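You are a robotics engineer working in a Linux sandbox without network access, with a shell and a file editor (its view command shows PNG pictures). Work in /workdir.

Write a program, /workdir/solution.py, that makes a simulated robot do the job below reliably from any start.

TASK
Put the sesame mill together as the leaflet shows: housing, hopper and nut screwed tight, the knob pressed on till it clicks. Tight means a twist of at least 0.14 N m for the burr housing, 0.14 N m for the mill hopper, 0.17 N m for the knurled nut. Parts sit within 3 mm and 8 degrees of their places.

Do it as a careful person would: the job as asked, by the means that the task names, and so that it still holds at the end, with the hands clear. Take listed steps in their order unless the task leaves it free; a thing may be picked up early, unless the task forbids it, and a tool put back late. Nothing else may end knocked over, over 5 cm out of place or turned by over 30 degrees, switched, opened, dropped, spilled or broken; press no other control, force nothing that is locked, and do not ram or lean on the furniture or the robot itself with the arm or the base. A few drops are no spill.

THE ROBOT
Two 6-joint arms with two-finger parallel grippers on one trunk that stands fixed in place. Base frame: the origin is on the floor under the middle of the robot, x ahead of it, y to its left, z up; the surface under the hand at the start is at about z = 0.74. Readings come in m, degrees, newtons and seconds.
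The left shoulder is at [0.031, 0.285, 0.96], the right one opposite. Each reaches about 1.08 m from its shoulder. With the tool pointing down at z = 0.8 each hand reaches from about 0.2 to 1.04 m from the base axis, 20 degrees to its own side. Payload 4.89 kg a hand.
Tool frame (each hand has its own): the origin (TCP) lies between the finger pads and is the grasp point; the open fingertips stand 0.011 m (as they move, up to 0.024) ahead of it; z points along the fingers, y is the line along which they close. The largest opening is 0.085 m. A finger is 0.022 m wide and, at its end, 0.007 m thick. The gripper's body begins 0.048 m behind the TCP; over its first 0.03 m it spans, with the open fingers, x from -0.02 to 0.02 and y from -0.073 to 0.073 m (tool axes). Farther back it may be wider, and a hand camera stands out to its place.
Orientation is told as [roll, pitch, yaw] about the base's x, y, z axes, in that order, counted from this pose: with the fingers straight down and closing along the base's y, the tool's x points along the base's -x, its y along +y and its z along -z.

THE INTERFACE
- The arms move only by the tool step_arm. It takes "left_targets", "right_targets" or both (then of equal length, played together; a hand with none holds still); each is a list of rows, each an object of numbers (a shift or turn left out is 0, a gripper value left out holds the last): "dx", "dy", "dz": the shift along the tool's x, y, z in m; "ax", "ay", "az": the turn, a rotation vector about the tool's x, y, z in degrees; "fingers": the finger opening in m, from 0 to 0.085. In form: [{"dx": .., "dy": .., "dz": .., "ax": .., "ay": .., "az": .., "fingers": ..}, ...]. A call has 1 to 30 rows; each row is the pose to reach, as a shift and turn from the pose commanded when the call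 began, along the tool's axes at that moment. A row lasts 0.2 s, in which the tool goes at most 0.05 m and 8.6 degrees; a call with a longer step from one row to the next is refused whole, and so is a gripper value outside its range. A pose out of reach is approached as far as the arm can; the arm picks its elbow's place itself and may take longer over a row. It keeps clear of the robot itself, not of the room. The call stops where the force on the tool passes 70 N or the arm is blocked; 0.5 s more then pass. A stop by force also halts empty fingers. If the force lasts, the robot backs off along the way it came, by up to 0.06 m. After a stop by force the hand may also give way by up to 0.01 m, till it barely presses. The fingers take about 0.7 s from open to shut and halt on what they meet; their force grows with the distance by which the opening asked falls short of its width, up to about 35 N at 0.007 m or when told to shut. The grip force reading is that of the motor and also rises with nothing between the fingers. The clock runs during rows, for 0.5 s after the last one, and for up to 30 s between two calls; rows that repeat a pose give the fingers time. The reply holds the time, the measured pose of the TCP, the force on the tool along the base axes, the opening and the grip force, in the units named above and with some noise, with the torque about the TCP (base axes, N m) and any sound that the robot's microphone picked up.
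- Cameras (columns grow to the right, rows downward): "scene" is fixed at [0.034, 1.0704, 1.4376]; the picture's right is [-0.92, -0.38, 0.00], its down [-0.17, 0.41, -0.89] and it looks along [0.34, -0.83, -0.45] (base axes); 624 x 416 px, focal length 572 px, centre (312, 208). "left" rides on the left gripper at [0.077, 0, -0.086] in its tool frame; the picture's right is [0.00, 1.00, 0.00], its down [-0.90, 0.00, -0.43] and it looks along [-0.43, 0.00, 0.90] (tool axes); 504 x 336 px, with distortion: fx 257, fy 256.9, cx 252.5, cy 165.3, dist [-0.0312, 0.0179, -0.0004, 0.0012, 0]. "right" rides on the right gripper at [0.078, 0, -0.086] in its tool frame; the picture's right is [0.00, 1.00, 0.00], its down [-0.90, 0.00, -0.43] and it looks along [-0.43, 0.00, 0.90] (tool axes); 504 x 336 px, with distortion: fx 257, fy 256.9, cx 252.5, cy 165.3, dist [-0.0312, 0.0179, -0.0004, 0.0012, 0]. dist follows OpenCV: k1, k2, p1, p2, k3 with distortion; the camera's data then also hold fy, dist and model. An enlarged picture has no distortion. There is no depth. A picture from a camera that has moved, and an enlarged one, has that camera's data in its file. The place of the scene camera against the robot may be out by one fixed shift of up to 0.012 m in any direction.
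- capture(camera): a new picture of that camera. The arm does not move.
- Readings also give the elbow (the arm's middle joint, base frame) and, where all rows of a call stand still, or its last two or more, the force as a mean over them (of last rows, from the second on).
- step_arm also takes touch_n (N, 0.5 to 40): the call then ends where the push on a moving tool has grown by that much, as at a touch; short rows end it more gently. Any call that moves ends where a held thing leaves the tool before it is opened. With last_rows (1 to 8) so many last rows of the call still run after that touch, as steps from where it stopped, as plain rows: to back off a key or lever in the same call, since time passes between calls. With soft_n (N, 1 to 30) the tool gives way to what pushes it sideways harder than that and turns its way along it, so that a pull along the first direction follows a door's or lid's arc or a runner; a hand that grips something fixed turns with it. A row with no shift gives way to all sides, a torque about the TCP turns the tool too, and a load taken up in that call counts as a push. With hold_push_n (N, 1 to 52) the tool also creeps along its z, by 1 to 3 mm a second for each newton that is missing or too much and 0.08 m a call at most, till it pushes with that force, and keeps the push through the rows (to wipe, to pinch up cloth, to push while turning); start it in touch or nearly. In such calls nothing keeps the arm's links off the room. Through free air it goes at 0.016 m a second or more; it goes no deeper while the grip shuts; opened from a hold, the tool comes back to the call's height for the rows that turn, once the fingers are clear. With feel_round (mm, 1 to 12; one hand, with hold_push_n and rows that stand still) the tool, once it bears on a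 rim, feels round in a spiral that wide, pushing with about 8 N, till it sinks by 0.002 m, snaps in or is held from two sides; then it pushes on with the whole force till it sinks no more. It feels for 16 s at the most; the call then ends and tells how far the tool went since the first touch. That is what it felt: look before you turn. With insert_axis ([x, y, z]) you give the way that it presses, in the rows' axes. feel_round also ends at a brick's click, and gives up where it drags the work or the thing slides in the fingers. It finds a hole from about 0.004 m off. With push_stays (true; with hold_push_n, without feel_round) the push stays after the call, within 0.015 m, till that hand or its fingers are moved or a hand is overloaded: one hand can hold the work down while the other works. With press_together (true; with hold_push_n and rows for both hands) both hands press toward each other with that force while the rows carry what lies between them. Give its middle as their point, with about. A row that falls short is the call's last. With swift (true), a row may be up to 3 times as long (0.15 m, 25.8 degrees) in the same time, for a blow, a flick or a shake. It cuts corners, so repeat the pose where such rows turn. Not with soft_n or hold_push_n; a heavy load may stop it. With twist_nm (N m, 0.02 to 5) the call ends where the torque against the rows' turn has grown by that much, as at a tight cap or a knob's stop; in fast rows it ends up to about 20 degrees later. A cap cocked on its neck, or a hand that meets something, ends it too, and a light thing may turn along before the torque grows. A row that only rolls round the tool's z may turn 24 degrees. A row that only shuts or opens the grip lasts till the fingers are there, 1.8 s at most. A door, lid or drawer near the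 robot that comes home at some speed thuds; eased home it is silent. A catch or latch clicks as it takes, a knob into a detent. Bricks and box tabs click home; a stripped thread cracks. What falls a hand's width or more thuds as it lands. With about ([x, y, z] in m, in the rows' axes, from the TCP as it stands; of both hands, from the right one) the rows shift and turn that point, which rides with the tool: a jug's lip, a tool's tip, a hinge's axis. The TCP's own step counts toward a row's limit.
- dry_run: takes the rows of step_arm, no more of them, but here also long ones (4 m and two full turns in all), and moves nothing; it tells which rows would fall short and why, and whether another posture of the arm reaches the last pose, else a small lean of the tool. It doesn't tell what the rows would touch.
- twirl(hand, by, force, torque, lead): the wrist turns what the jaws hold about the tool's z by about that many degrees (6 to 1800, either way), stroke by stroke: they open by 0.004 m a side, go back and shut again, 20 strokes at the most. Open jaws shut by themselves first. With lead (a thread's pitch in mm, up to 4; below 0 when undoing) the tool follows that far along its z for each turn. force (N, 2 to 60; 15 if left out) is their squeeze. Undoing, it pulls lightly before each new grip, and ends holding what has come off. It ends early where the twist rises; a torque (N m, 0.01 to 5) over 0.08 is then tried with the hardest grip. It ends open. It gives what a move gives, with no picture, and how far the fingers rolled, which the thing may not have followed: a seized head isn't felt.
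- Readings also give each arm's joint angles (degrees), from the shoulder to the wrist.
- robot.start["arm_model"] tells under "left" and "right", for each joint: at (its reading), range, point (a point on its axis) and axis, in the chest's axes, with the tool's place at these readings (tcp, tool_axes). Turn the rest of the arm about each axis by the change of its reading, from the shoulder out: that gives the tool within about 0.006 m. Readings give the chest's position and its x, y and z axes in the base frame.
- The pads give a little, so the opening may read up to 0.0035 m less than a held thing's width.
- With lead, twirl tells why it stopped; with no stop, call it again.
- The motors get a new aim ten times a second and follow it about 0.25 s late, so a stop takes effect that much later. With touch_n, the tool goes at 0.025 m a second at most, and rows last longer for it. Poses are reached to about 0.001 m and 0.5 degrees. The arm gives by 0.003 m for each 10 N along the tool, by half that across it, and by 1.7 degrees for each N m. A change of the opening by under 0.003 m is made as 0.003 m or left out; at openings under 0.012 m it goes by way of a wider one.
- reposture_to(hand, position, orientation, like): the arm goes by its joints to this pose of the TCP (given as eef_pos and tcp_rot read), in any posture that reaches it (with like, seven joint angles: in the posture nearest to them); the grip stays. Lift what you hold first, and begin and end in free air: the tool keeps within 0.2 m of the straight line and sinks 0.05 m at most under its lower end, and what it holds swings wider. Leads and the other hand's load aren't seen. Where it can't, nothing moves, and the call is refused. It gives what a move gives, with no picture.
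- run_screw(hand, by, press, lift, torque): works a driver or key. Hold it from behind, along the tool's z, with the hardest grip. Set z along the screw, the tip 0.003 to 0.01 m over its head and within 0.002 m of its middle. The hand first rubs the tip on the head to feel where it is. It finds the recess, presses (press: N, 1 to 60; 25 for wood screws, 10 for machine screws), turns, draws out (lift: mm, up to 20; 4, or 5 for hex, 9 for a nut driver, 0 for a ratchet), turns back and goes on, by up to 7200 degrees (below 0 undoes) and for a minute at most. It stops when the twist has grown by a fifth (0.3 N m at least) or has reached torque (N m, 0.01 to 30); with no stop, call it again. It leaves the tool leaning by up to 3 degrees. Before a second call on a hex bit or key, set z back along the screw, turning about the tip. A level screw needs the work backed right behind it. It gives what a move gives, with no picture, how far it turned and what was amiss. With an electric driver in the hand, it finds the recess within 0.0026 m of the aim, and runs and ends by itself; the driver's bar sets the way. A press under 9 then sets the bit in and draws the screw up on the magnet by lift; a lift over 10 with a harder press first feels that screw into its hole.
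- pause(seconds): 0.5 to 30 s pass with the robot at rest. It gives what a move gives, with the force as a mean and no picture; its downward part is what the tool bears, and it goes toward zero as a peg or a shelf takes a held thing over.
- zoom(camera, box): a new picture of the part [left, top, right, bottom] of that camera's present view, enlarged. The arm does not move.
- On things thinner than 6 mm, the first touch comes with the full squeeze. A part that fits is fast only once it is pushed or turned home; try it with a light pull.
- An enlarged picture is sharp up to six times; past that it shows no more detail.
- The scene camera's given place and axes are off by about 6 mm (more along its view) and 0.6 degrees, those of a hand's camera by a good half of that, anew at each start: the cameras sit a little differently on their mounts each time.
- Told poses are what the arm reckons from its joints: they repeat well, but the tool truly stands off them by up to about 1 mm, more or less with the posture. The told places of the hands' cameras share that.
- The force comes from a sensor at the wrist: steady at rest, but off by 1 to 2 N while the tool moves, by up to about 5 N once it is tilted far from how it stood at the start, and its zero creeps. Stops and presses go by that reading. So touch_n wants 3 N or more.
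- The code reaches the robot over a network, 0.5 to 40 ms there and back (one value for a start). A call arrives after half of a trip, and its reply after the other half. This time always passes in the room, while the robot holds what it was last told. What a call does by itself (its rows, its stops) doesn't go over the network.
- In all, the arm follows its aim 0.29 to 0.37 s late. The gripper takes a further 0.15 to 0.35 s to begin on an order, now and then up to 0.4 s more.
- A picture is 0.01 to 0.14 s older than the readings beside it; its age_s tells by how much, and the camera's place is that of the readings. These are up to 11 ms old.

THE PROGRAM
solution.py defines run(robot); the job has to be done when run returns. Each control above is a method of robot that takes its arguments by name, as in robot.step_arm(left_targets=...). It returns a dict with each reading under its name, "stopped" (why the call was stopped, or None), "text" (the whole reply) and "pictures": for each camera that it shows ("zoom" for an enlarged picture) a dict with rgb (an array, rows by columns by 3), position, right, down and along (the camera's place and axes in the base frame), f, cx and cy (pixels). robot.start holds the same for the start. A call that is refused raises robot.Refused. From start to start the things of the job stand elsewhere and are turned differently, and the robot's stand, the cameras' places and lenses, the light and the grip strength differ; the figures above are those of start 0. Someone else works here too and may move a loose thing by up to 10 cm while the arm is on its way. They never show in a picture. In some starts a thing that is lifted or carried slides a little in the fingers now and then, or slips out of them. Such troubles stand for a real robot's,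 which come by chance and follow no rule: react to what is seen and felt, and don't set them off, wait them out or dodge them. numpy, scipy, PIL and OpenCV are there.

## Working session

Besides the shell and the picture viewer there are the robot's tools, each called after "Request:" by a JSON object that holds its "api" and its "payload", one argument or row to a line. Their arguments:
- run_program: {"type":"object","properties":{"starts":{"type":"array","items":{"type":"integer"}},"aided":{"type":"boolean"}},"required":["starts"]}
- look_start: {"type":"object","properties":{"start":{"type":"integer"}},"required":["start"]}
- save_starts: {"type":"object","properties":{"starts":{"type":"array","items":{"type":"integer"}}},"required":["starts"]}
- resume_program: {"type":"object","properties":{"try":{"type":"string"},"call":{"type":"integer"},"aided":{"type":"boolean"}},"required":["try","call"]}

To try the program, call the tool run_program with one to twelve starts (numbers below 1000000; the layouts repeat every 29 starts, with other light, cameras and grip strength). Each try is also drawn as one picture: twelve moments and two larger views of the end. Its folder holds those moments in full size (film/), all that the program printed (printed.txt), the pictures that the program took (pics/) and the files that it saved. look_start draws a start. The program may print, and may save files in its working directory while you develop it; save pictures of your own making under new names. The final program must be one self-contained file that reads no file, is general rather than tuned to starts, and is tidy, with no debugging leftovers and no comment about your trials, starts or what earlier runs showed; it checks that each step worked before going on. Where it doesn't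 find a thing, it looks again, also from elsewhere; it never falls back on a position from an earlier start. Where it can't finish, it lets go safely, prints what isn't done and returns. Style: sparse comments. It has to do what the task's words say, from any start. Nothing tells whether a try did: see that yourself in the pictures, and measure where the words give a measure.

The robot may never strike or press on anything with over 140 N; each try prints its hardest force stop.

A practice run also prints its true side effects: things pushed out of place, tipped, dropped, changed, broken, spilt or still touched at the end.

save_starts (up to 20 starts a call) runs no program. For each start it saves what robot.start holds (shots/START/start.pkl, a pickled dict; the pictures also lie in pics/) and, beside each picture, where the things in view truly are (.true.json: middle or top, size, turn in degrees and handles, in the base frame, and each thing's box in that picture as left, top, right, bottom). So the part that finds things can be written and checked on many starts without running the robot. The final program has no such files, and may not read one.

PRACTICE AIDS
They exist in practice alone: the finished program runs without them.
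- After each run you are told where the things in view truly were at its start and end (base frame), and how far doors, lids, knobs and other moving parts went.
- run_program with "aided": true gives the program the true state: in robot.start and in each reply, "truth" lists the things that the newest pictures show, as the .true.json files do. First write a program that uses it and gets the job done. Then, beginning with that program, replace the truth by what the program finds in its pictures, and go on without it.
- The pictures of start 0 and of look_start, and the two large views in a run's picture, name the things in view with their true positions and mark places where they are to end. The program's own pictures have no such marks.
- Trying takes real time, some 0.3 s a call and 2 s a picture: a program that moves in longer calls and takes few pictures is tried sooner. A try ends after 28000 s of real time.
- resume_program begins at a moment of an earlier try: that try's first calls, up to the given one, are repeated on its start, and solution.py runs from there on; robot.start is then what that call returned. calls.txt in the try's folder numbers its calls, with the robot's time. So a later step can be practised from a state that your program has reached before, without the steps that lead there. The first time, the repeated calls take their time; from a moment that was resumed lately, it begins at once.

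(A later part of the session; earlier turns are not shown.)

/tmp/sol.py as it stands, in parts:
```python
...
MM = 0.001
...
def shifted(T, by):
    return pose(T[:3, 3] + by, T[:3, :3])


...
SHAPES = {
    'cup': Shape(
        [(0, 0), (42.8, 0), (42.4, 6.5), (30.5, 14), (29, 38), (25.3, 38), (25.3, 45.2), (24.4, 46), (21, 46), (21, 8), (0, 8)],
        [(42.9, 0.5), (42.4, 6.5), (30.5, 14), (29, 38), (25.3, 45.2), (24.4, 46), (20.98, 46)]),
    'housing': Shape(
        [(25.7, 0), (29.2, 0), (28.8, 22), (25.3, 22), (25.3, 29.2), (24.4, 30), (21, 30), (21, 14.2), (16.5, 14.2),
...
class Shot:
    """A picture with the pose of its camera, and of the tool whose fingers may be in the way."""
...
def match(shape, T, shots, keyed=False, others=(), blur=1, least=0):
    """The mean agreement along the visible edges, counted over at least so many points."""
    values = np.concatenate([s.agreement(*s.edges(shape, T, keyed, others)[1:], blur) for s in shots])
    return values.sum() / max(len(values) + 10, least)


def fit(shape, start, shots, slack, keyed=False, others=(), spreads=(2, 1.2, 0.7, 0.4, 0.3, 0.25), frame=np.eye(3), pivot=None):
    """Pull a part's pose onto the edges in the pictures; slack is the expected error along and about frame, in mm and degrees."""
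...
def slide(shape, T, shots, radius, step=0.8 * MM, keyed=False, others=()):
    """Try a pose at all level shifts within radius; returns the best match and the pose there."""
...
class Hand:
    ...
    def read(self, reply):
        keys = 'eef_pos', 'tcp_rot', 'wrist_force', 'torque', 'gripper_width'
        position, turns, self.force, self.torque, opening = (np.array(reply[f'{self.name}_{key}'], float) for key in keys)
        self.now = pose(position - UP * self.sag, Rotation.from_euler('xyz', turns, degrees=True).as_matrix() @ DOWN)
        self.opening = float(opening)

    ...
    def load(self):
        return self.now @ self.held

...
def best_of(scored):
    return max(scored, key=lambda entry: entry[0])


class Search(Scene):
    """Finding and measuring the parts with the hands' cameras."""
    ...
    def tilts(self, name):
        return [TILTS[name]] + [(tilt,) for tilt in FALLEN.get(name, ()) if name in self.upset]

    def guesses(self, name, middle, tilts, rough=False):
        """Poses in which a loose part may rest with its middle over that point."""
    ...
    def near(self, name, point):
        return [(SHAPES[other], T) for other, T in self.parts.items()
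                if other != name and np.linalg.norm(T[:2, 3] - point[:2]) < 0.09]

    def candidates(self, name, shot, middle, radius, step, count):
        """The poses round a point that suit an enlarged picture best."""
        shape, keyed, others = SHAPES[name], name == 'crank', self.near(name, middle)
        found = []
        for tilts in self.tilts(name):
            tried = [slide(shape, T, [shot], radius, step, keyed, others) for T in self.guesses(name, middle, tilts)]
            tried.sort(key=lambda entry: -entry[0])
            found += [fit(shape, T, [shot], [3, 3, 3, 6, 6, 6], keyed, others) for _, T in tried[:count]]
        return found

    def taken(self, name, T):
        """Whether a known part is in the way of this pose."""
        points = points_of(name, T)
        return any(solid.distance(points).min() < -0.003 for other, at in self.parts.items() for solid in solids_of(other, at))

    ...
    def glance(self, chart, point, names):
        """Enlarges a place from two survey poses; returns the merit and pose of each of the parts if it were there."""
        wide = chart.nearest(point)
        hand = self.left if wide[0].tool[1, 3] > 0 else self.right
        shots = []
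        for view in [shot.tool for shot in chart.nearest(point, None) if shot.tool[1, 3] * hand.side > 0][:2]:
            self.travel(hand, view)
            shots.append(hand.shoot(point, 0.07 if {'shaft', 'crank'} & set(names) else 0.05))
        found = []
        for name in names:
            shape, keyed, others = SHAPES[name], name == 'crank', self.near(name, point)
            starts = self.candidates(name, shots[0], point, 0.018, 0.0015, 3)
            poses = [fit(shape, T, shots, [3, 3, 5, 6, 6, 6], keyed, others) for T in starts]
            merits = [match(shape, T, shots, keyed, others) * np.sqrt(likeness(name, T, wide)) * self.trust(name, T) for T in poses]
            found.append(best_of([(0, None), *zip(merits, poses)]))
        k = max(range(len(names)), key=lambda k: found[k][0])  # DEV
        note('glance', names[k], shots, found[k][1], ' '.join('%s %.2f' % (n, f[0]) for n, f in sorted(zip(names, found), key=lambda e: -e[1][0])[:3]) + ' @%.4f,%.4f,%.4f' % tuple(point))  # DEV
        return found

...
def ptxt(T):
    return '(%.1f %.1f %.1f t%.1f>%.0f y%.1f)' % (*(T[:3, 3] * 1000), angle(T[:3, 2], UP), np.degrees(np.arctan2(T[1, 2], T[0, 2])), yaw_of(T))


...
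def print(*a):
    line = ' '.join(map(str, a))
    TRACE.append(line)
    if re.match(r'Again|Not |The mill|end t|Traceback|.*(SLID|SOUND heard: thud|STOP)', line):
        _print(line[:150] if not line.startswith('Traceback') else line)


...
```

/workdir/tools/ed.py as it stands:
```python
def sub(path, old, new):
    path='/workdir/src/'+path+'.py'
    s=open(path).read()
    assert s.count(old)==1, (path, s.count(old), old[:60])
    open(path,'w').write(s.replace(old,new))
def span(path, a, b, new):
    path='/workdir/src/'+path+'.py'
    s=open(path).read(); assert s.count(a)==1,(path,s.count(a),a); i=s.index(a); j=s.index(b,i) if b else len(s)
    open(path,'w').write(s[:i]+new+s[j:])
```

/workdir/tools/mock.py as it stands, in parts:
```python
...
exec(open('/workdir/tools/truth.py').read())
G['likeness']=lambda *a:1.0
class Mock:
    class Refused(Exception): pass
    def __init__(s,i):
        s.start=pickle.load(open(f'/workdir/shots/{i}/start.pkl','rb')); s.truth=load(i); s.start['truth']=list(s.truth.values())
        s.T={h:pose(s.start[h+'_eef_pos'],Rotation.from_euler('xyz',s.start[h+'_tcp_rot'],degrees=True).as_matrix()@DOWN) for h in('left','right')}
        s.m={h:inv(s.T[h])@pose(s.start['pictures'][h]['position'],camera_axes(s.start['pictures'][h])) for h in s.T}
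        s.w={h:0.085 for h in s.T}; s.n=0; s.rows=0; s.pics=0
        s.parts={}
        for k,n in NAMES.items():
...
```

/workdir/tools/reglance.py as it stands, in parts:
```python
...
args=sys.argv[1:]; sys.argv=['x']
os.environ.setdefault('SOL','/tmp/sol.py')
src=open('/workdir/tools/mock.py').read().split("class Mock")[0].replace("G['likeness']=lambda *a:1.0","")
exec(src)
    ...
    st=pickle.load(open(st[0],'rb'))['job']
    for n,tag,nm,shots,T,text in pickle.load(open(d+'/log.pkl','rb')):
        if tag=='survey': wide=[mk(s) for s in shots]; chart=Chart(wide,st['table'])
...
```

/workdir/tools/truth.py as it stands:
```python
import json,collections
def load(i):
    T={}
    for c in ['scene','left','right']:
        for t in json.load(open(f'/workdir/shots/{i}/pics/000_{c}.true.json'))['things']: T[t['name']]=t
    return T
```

View /tmp/m.png

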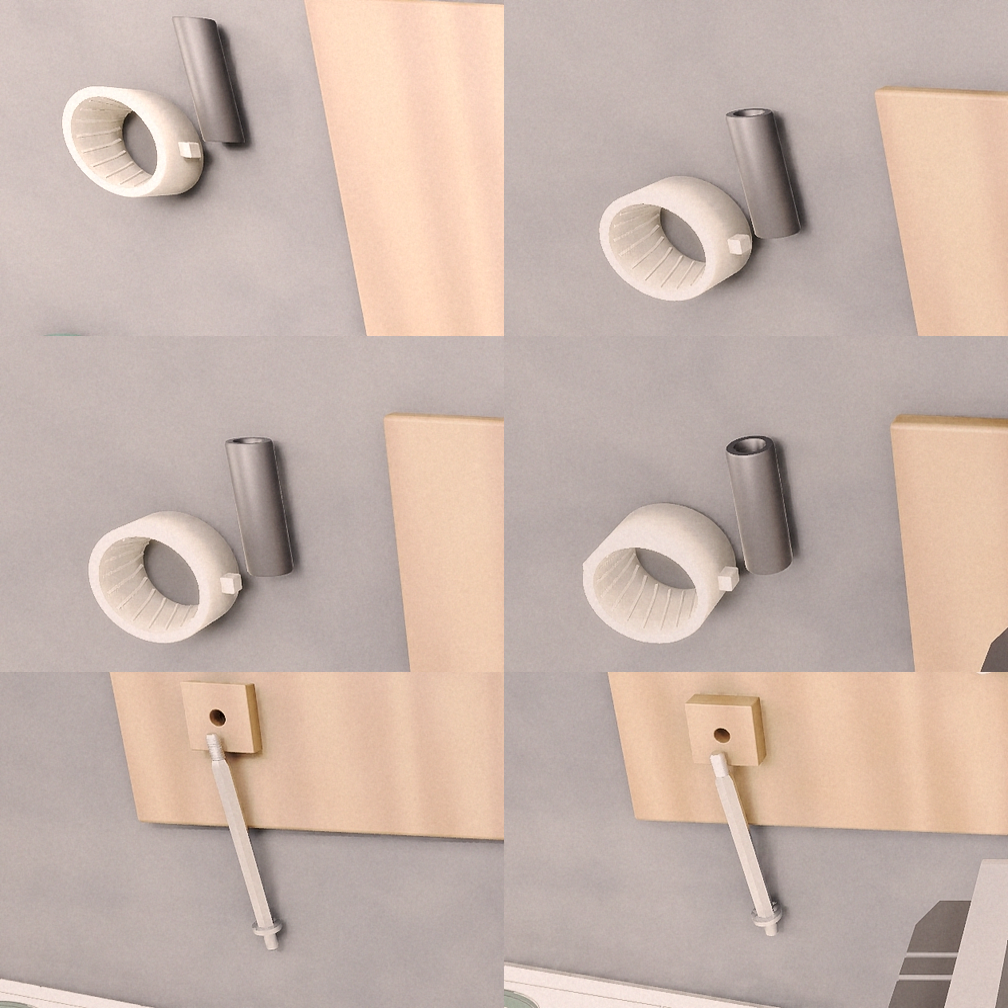

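```bash
cd /workdir; cat > /tmp/t5.py <<'E'
import sys, pickle, glob, re, time, os
sys.argv=['x']; os.environ['SOL']='/tmp/sol.py'
exec(open('/workdir/tools/mock.py').read().split("class Mock")[0].replace("G['likeness']=lambda *a:1.0",""))
def mk(d):
    s=Shot.__new__(Shot); s.__dict__.update(d); s.cache={}; return s
d='/workdir/runs/047_start26'
st=pickle.load(open(d+'/state_up_sleevepush.pkl','rb'))['job']
L=pickle.load(open(d+'/log.pkl','rb'))
true=[e for e in L if e[0]==299 and e[1]=='locate'][0][4]
shape=SHAPES['sleeve']
for n,tag,nm,shots,T,text in L:
    if tag!='glance' or nm!='sleeve' or T is None or n<126 or float(text.split()[1])<0.25: continue
    S=[mk(s) for s in shots]
    job=Search.__new__(Search); job.__dict__.update(st); job.parts={k:v for k,v in st['parts'].items() if k!='sleeve'}; job.upset={'sleeve'}
    point=np.array(eval(text.split('@')[1])); others=job.near('sleeve',point)
    out=[]
    if n in (165,262):
        P=fit(shape,true,S,[3,3,5,6,6,6],False,others,(0.7,0.4,0.3)); out.append('true %.2f %s'%(match(shape,P,S,False,others),ptxt(P)))
    t=time.time()
    poses=[fit(shape,shifted(T,np.array([x,y,z])*MM),S,[2,2,2,3,3,3],False,others,(1,0.6,0.4,0.3)) for x,y,z in ((2.5,0,0),(-2.5,0,0),(0,2.5,0),(0,-2.5,0),(0,0,3),(0,0,-3))]
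    m,P=best_of((match(shape,P,S,False,others),P) for P in poses)
    t=time.time()-t
    C=job.candidates('sleeve',S[0],point,0.018,0.0015,8)
    m2,P2=best_of((match(shape,P,S,False,others),P) for P in (fit(shape,P,S,[3,3,5,6,6,6],False,others) for P in C))
    C=[slide(shape,Q,S,0.018,0.001,False,others) for Q in job.guesses('sleeve',point,(0,90))]; C.sort(key=lambda e:-e[0])
    m3,P3=best_of((match(shape,P,S,False,others),P) for P in (fit(shape,P,S,[2,2,1,2,2,6],False,others,(1,0.6,0.4,0.3)) for _,P in C[:3]))
    print(n,'was %.2f'%match(shape,T,S,False,others),'shift %.2f'%m,ptxt(P),'%.1fs'%t,'eight %.2f'%m2,'both %.2f'%m3,ptxt(P3),*out)
E
python /tmp/t5.py
```

```text
165 was 0.30 shift 0.40 (428.9 9.0 743.8 t89.3>-0 y-0.7) 0.1s eight 0.30 both 0.50 (473.9 8.1 748.4 t89.6>179 y177.9) true 0.48 (473.9 7.8 748.4 t90.5>178 y6.0)
169 was 0.48 shift 0.48 (442.6 -306.5 745.9 t89.2>90 y89.4) 0.1s eight 0.48 both 0.46 (442.5 -306.5 746.5 t89.8>89 y89.9)
173 was 0.34 shift 0.35 (617.1 -216.3 752.8 t91.4>-90 y90.2) 0.1s eight 0.35 both 0.35 (612.2 -216.4 756.8 t91.3>-90 y90.0)
182 was 0.33 shift 0.33 (464.8 64.3 751.8 t94.5>180 y-0.8) 0.1s eight 0.33 both 0.33 (463.7 66.7 756.1 t93.5>179 y-0.8)
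186 was 0.37 shift 0.37 (553.6 353.3 766.2 t96.9>-92 y88.5) 0.1s eight 0.37 both 0.39 (566.3 353.7 758.3 t96.2>-92 y86.4)
193 was 0.48 shift 0.49 (437.3 269.4 744.9 t83.4>89 y88.9) 0.1s eight 0.48 both 0.35 (475.8 305.8 746.0 t93.1>178 y-2.7)
213 was 0.42 shift 0.42 (479.5 -513.0 748.3 t95.5>-180 y0.5) 0.1s eight 0.42 both 0.41 (479.5 -512.9 748.3 t95.1>-180 y0.1)
217 was 0.37 shift 0.41 (436.2 270.3 750.8 t94.1>87 y-92.8) 0.1s eight 0.37 both 0.38 (475.0 309.2 756.9 t94.5>-179 y1.7)
221 was 0.42 shift 0.42 (480.4 -268.1 746.9 t95.4>179 y-0.9) 0.1s eight 0.42 both 0.36 (479.5 -272.2 757.0 t94.9>179 y-1.4)
228 was 0.44 shift 0.44 (700.8 259.1 747.1 t95.2>87 y-92.5) 0.1s eight 0.44 both 0.38 (701.0 260.7 745.5 t90.2>88 y-89.1)
262 was 0.50 shift 0.55 (473.7 8.3 747.7 t88.4>179 y-179.8) 0.1s eight 0.50 both 0.60 (474.2 8.1 747.6 t90.8>180 y-0.2) true 0.61 (473.8 7.6 748.4 t90.9>179 y2.3)
266 was 0.49 shift 0.48 (440.8 -305.2 756.4 t98.9>88 y-90.5) 0.1s eight 0.49 both 0.45 (441.6 -305.5 751.0 t94.1>89 y-91.5)
270 was 0.43 shift 0.43 (475.8 305.0 748.9 t98.4>176 y-2.4) 0.1s eight 0.43 both 0.38 (475.1 305.3 747.8 t92.4>178 y-3.3)
274 was 0.48 shift 0.47 (706.4 -306.5 748.0 t98.5>89 y-91.1) 0.1s eight 0.48 both 0.44 (706.6 -305.6 746.9 t91.0>90 y-90.3)
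280 was 0.37 shift 0.36 (479.8 -512.1 748.1 t97.7>-177 y3.0) 0.1s eight 0.37 both 0.32 (478.8 -511.6 748.2 t91.6>-179 y1.1)
284 was 0.31 shift 0.31 (357.8 -422.7 762.6 t104.9>85 y-93.3) 0.1s eight 0.32 both 0.26 (372.7 -386.6 746.3 t90.0>-153 y23.8)
288 was 0.41 shift 0.42 (466.0 61.7 748.8 t98.5>180 y0.3) 0.1s eight 0.41 both 0.36 (465.4 61.2 747.4 t92.3>178 y-3.3)
```

```bash
cd /workdir; python - <<'E'
exec(open('/workdir/tools/ed.py').read())
sub('search', '''    def taken(self, name, T):''', '''    def resting(self, name, shots, middle):
        """The poses of a fallen part that suit two pictures at once, which the edge of its shadow misleads less."""
        shape, keyed, others = SHAPES[name], name == 'crank', self.near(name, middle)
        guesses = self.guesses(name, middle, sum(self.tilts(name), ()), True) * (name in self.upset and not keyed)
        tried = sorted((slide(shape, T, shots, 0.018, 0.001, keyed, others) for T in guesses), key=lambda entry: -entry[0])
        return [fit(shape, T, shots, [2, 2, 1, 2, 2, 6], keyed, others, (1, 0.6, 0.4, 0.3)) for _, T in tried[:3]]

    def taken(self, name, T):''')
sub('search', """            poses = [fit(shape, T, shots, [3, 3, 5, 6, 6, 6], keyed, others) for T in starts]
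            merits""", """            poses = [fit(shape, T, shots, [3, 3, 5, 6, 6, 6], keyed, others) for T in starts] + self.resting(name, shots, point)
            merits""")
sub('search', """        shape, keyed, others = SHAPES[name], name == 'crank', self.near(name, middle)
        guesses = self.guesses(name, middle, sum(self.tilts(name), ()), True) * (name in self.upset and not keyed)
        tried = sorted((slide(shape, T, shots, 0.018, 0.001, keyed, others) for T in guesses), key=lambda entry: -entry[0])
        return [fit(shape, T, shots, [2, 2, 1, 2, 2, 6], keyed, others, (1, 0.6, 0.4, 0.3)) for _, T in tried[:3]]
""", """        if name not in self.upset or name == 'crank':
            return []
        shape, others = SHAPES[name], self.near(name, middle)
        guesses = self.guesses(name, middle, sum(self.tilts(name), ()), True)
        tried = sorted((slide(shape, T, shots, 0.018, 0.001, others=others) for T in guesses), key=lambda entry: -entry[0])
        return [fit(shape, T, shots, [2, 2, 1, 2, 2, 6], False, others, (1, 0.6, 0.4, 0.3)) for _, T in tried[:3]]
""")
E
python tools/build.py --out /tmp/sol.py; cat >> /tmp/t5.py <<'E'
E
sed -i 's/^    C=job.candidates.*/    t=time.time(); R=job.resting("sleeve",S,point); print(n,"resting %.2f"%max(match(shape,P,S,False,others) for P in R),"%.1fs"%(time.time()-t)); continue/' /tmp/t5.py; python /tmp/t5.py | head -12
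python tools/build.py --exp exp/f1.py --out /tmp/geo_sol.py && (SOL=/tmp/geo_sol.py python tools/geo.py 3 10 12 > /tmp/c1.txt 2>&1 & SOL=/tmp/geo_sol.py N=6 python -u tools/cover.py crank:90 shaft:92 > /tmp/c2.txt 2>&1; wait); cat /tmp/c1.txt /tmp/c2.txt; awk 'length>132 && !/DEV/ {print FILENAME": "FNR": "length}' src/{kin,shapes,vision,hand,survey,scene,search,job}.py
```

```text
165 resting 0.50 0.4s
169 resting 0.43 0.4s
173 resting 0.34 0.4s
182 resting 0.33 0.4s
186 resting 0.38 0.4s
193 resting 0.30 0.4s
213 resting 0.38 0.4s
217 resting 0.38 0.3s
221 resting 0.36 0.4s
228 resting 0.27 0.4s
262 resting 0.60 0.4s
266 resting 0.43 0.4s
3 ok rows 1570 calls 255 slack 15.0 ('hopper', 'right', '(420.0 -388.0 794.3 t0.0>45 y-6.0)', 'take', 'fetch') leaflet 50 ('crank',) [] [] 12s
10 ok rows 1613 calls 257 slack 19.0 ('nut', 'right', '(700.0 37.0 908.8 t0.0>-83 y-178.6)', 'regrip', 'screw_nut') leaflet 197 ('sleeve',) [] [] 12s
12 ok rows 1780 calls 288 slack 2.0 ('lid', 'right', '(280.5 -445.8 831.6 t15.0>-90 y90.0)', 'travel', 'locate') leaflet 46 ('hopper',) ['lid9.9'] [] 22s
    the crank does not stay upright
    0 22 (639.7 -94.0 749.5 t90.0>-69 y-159.5) board 57 thing 27 [77, 77, 77, 77, 77, 77, -99]
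    the crank does not stay upright
    2 12 (494.5 -202.2 749.5 t90.0>-63 y26.6) board 40 thing 54 [77, 77, 77, 77, 77, 77, -99]
    the crank does not stay upright
    3 16 (589.3 -103.6 749.5 t90.0>129 y38.6) board 8 thing 13 [77, 77, 77, 77, 77, 77, -99]
crank:90 n 3 bad 3 awful 3 nudged 3 steps 7.0 7s
shaft:92 n 3 bad 0 awful 0 nudged 0 steps 1.0 6s
src/job.py: 175: 133
src/job.py: 245: 136
```

```bash
cd /workdir && awk 'length>132 {print FILENAME": "FNR": "length}' src/*.py && sed -n 170,180p src/job.py && sed -n 240,250p src/job.py && wc -l src/*.py
```

```text
src/dev.py: 9: 146
src/dev.py: 14: 143
src/dev.py: 85: 134
src/job.py: 86: 159
src/job.py: 124: 304
src/job.py: 175: 133
src/job.py: 237: 136
src/job.py: 245: 136
src/job.py: 483: 216
src/job.py: 555: 176
src/job.py: 582: 181
src/search.py: 218: 194
        """Poses on its foot from which a part can be taken in the usual way."""
        places = [pose(spot, spin(UP, yaw)) for spot in self.free_spots(hand, name) for yaw in range(0, 360, 30)]
        if name != 'crank':
            return places[:48] * (name != 'shaft')
        grasp = inv(self.parts[name]) @ self.grasps(name)[0]
        return list(islice((T for T in places if self.rests_freely(name, T) and self.merit(hand, T @ grasp, 0.037, name) > 10), 150))

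    def pushes(self, name):
        """Poses of the shut fingers behind a part, each with its stroke and with the room that the part then has."""
        T = self.parts[name]
        if on_edge(name, T):
        self.set_down(hand, rest)

    def lying_places(self, hand, name):
        """Poses on its side from which a part can be stood up."""
        tilts = [tilt for tilt in TILTS[name] + FALLEN.get(name, ()) if 60 < tilt < 105]
        poses = (T for spot in self.free_spots(hand, name) for T in self.guesses(name, spot, tilts, True) if self.rests_freely(name, T))
        grasps = ((T, self.side_grasps(name, T, *SLANTS[0])[-1]) for T in poses)
        return list(islice((T for T, G in grasps if self.merit(hand, G, span_of(name, T) + 0.018, name) > 12), 24))

    def stand_up(self, hand, name):
        """Sets a part that lies or stands awkwardly on its foot in a free place; failing that, lays it where this can be done."""
   110 src/dev.py
    28 src/devmove.py
   137 src/hand.py
   702 src/job.py
   146 src/kin.py
   125 src/scene.py
   301 src/search.py
   159 src/shapes.py
    94 src/survey.py
   154 src/vision.py
  1956 total
```

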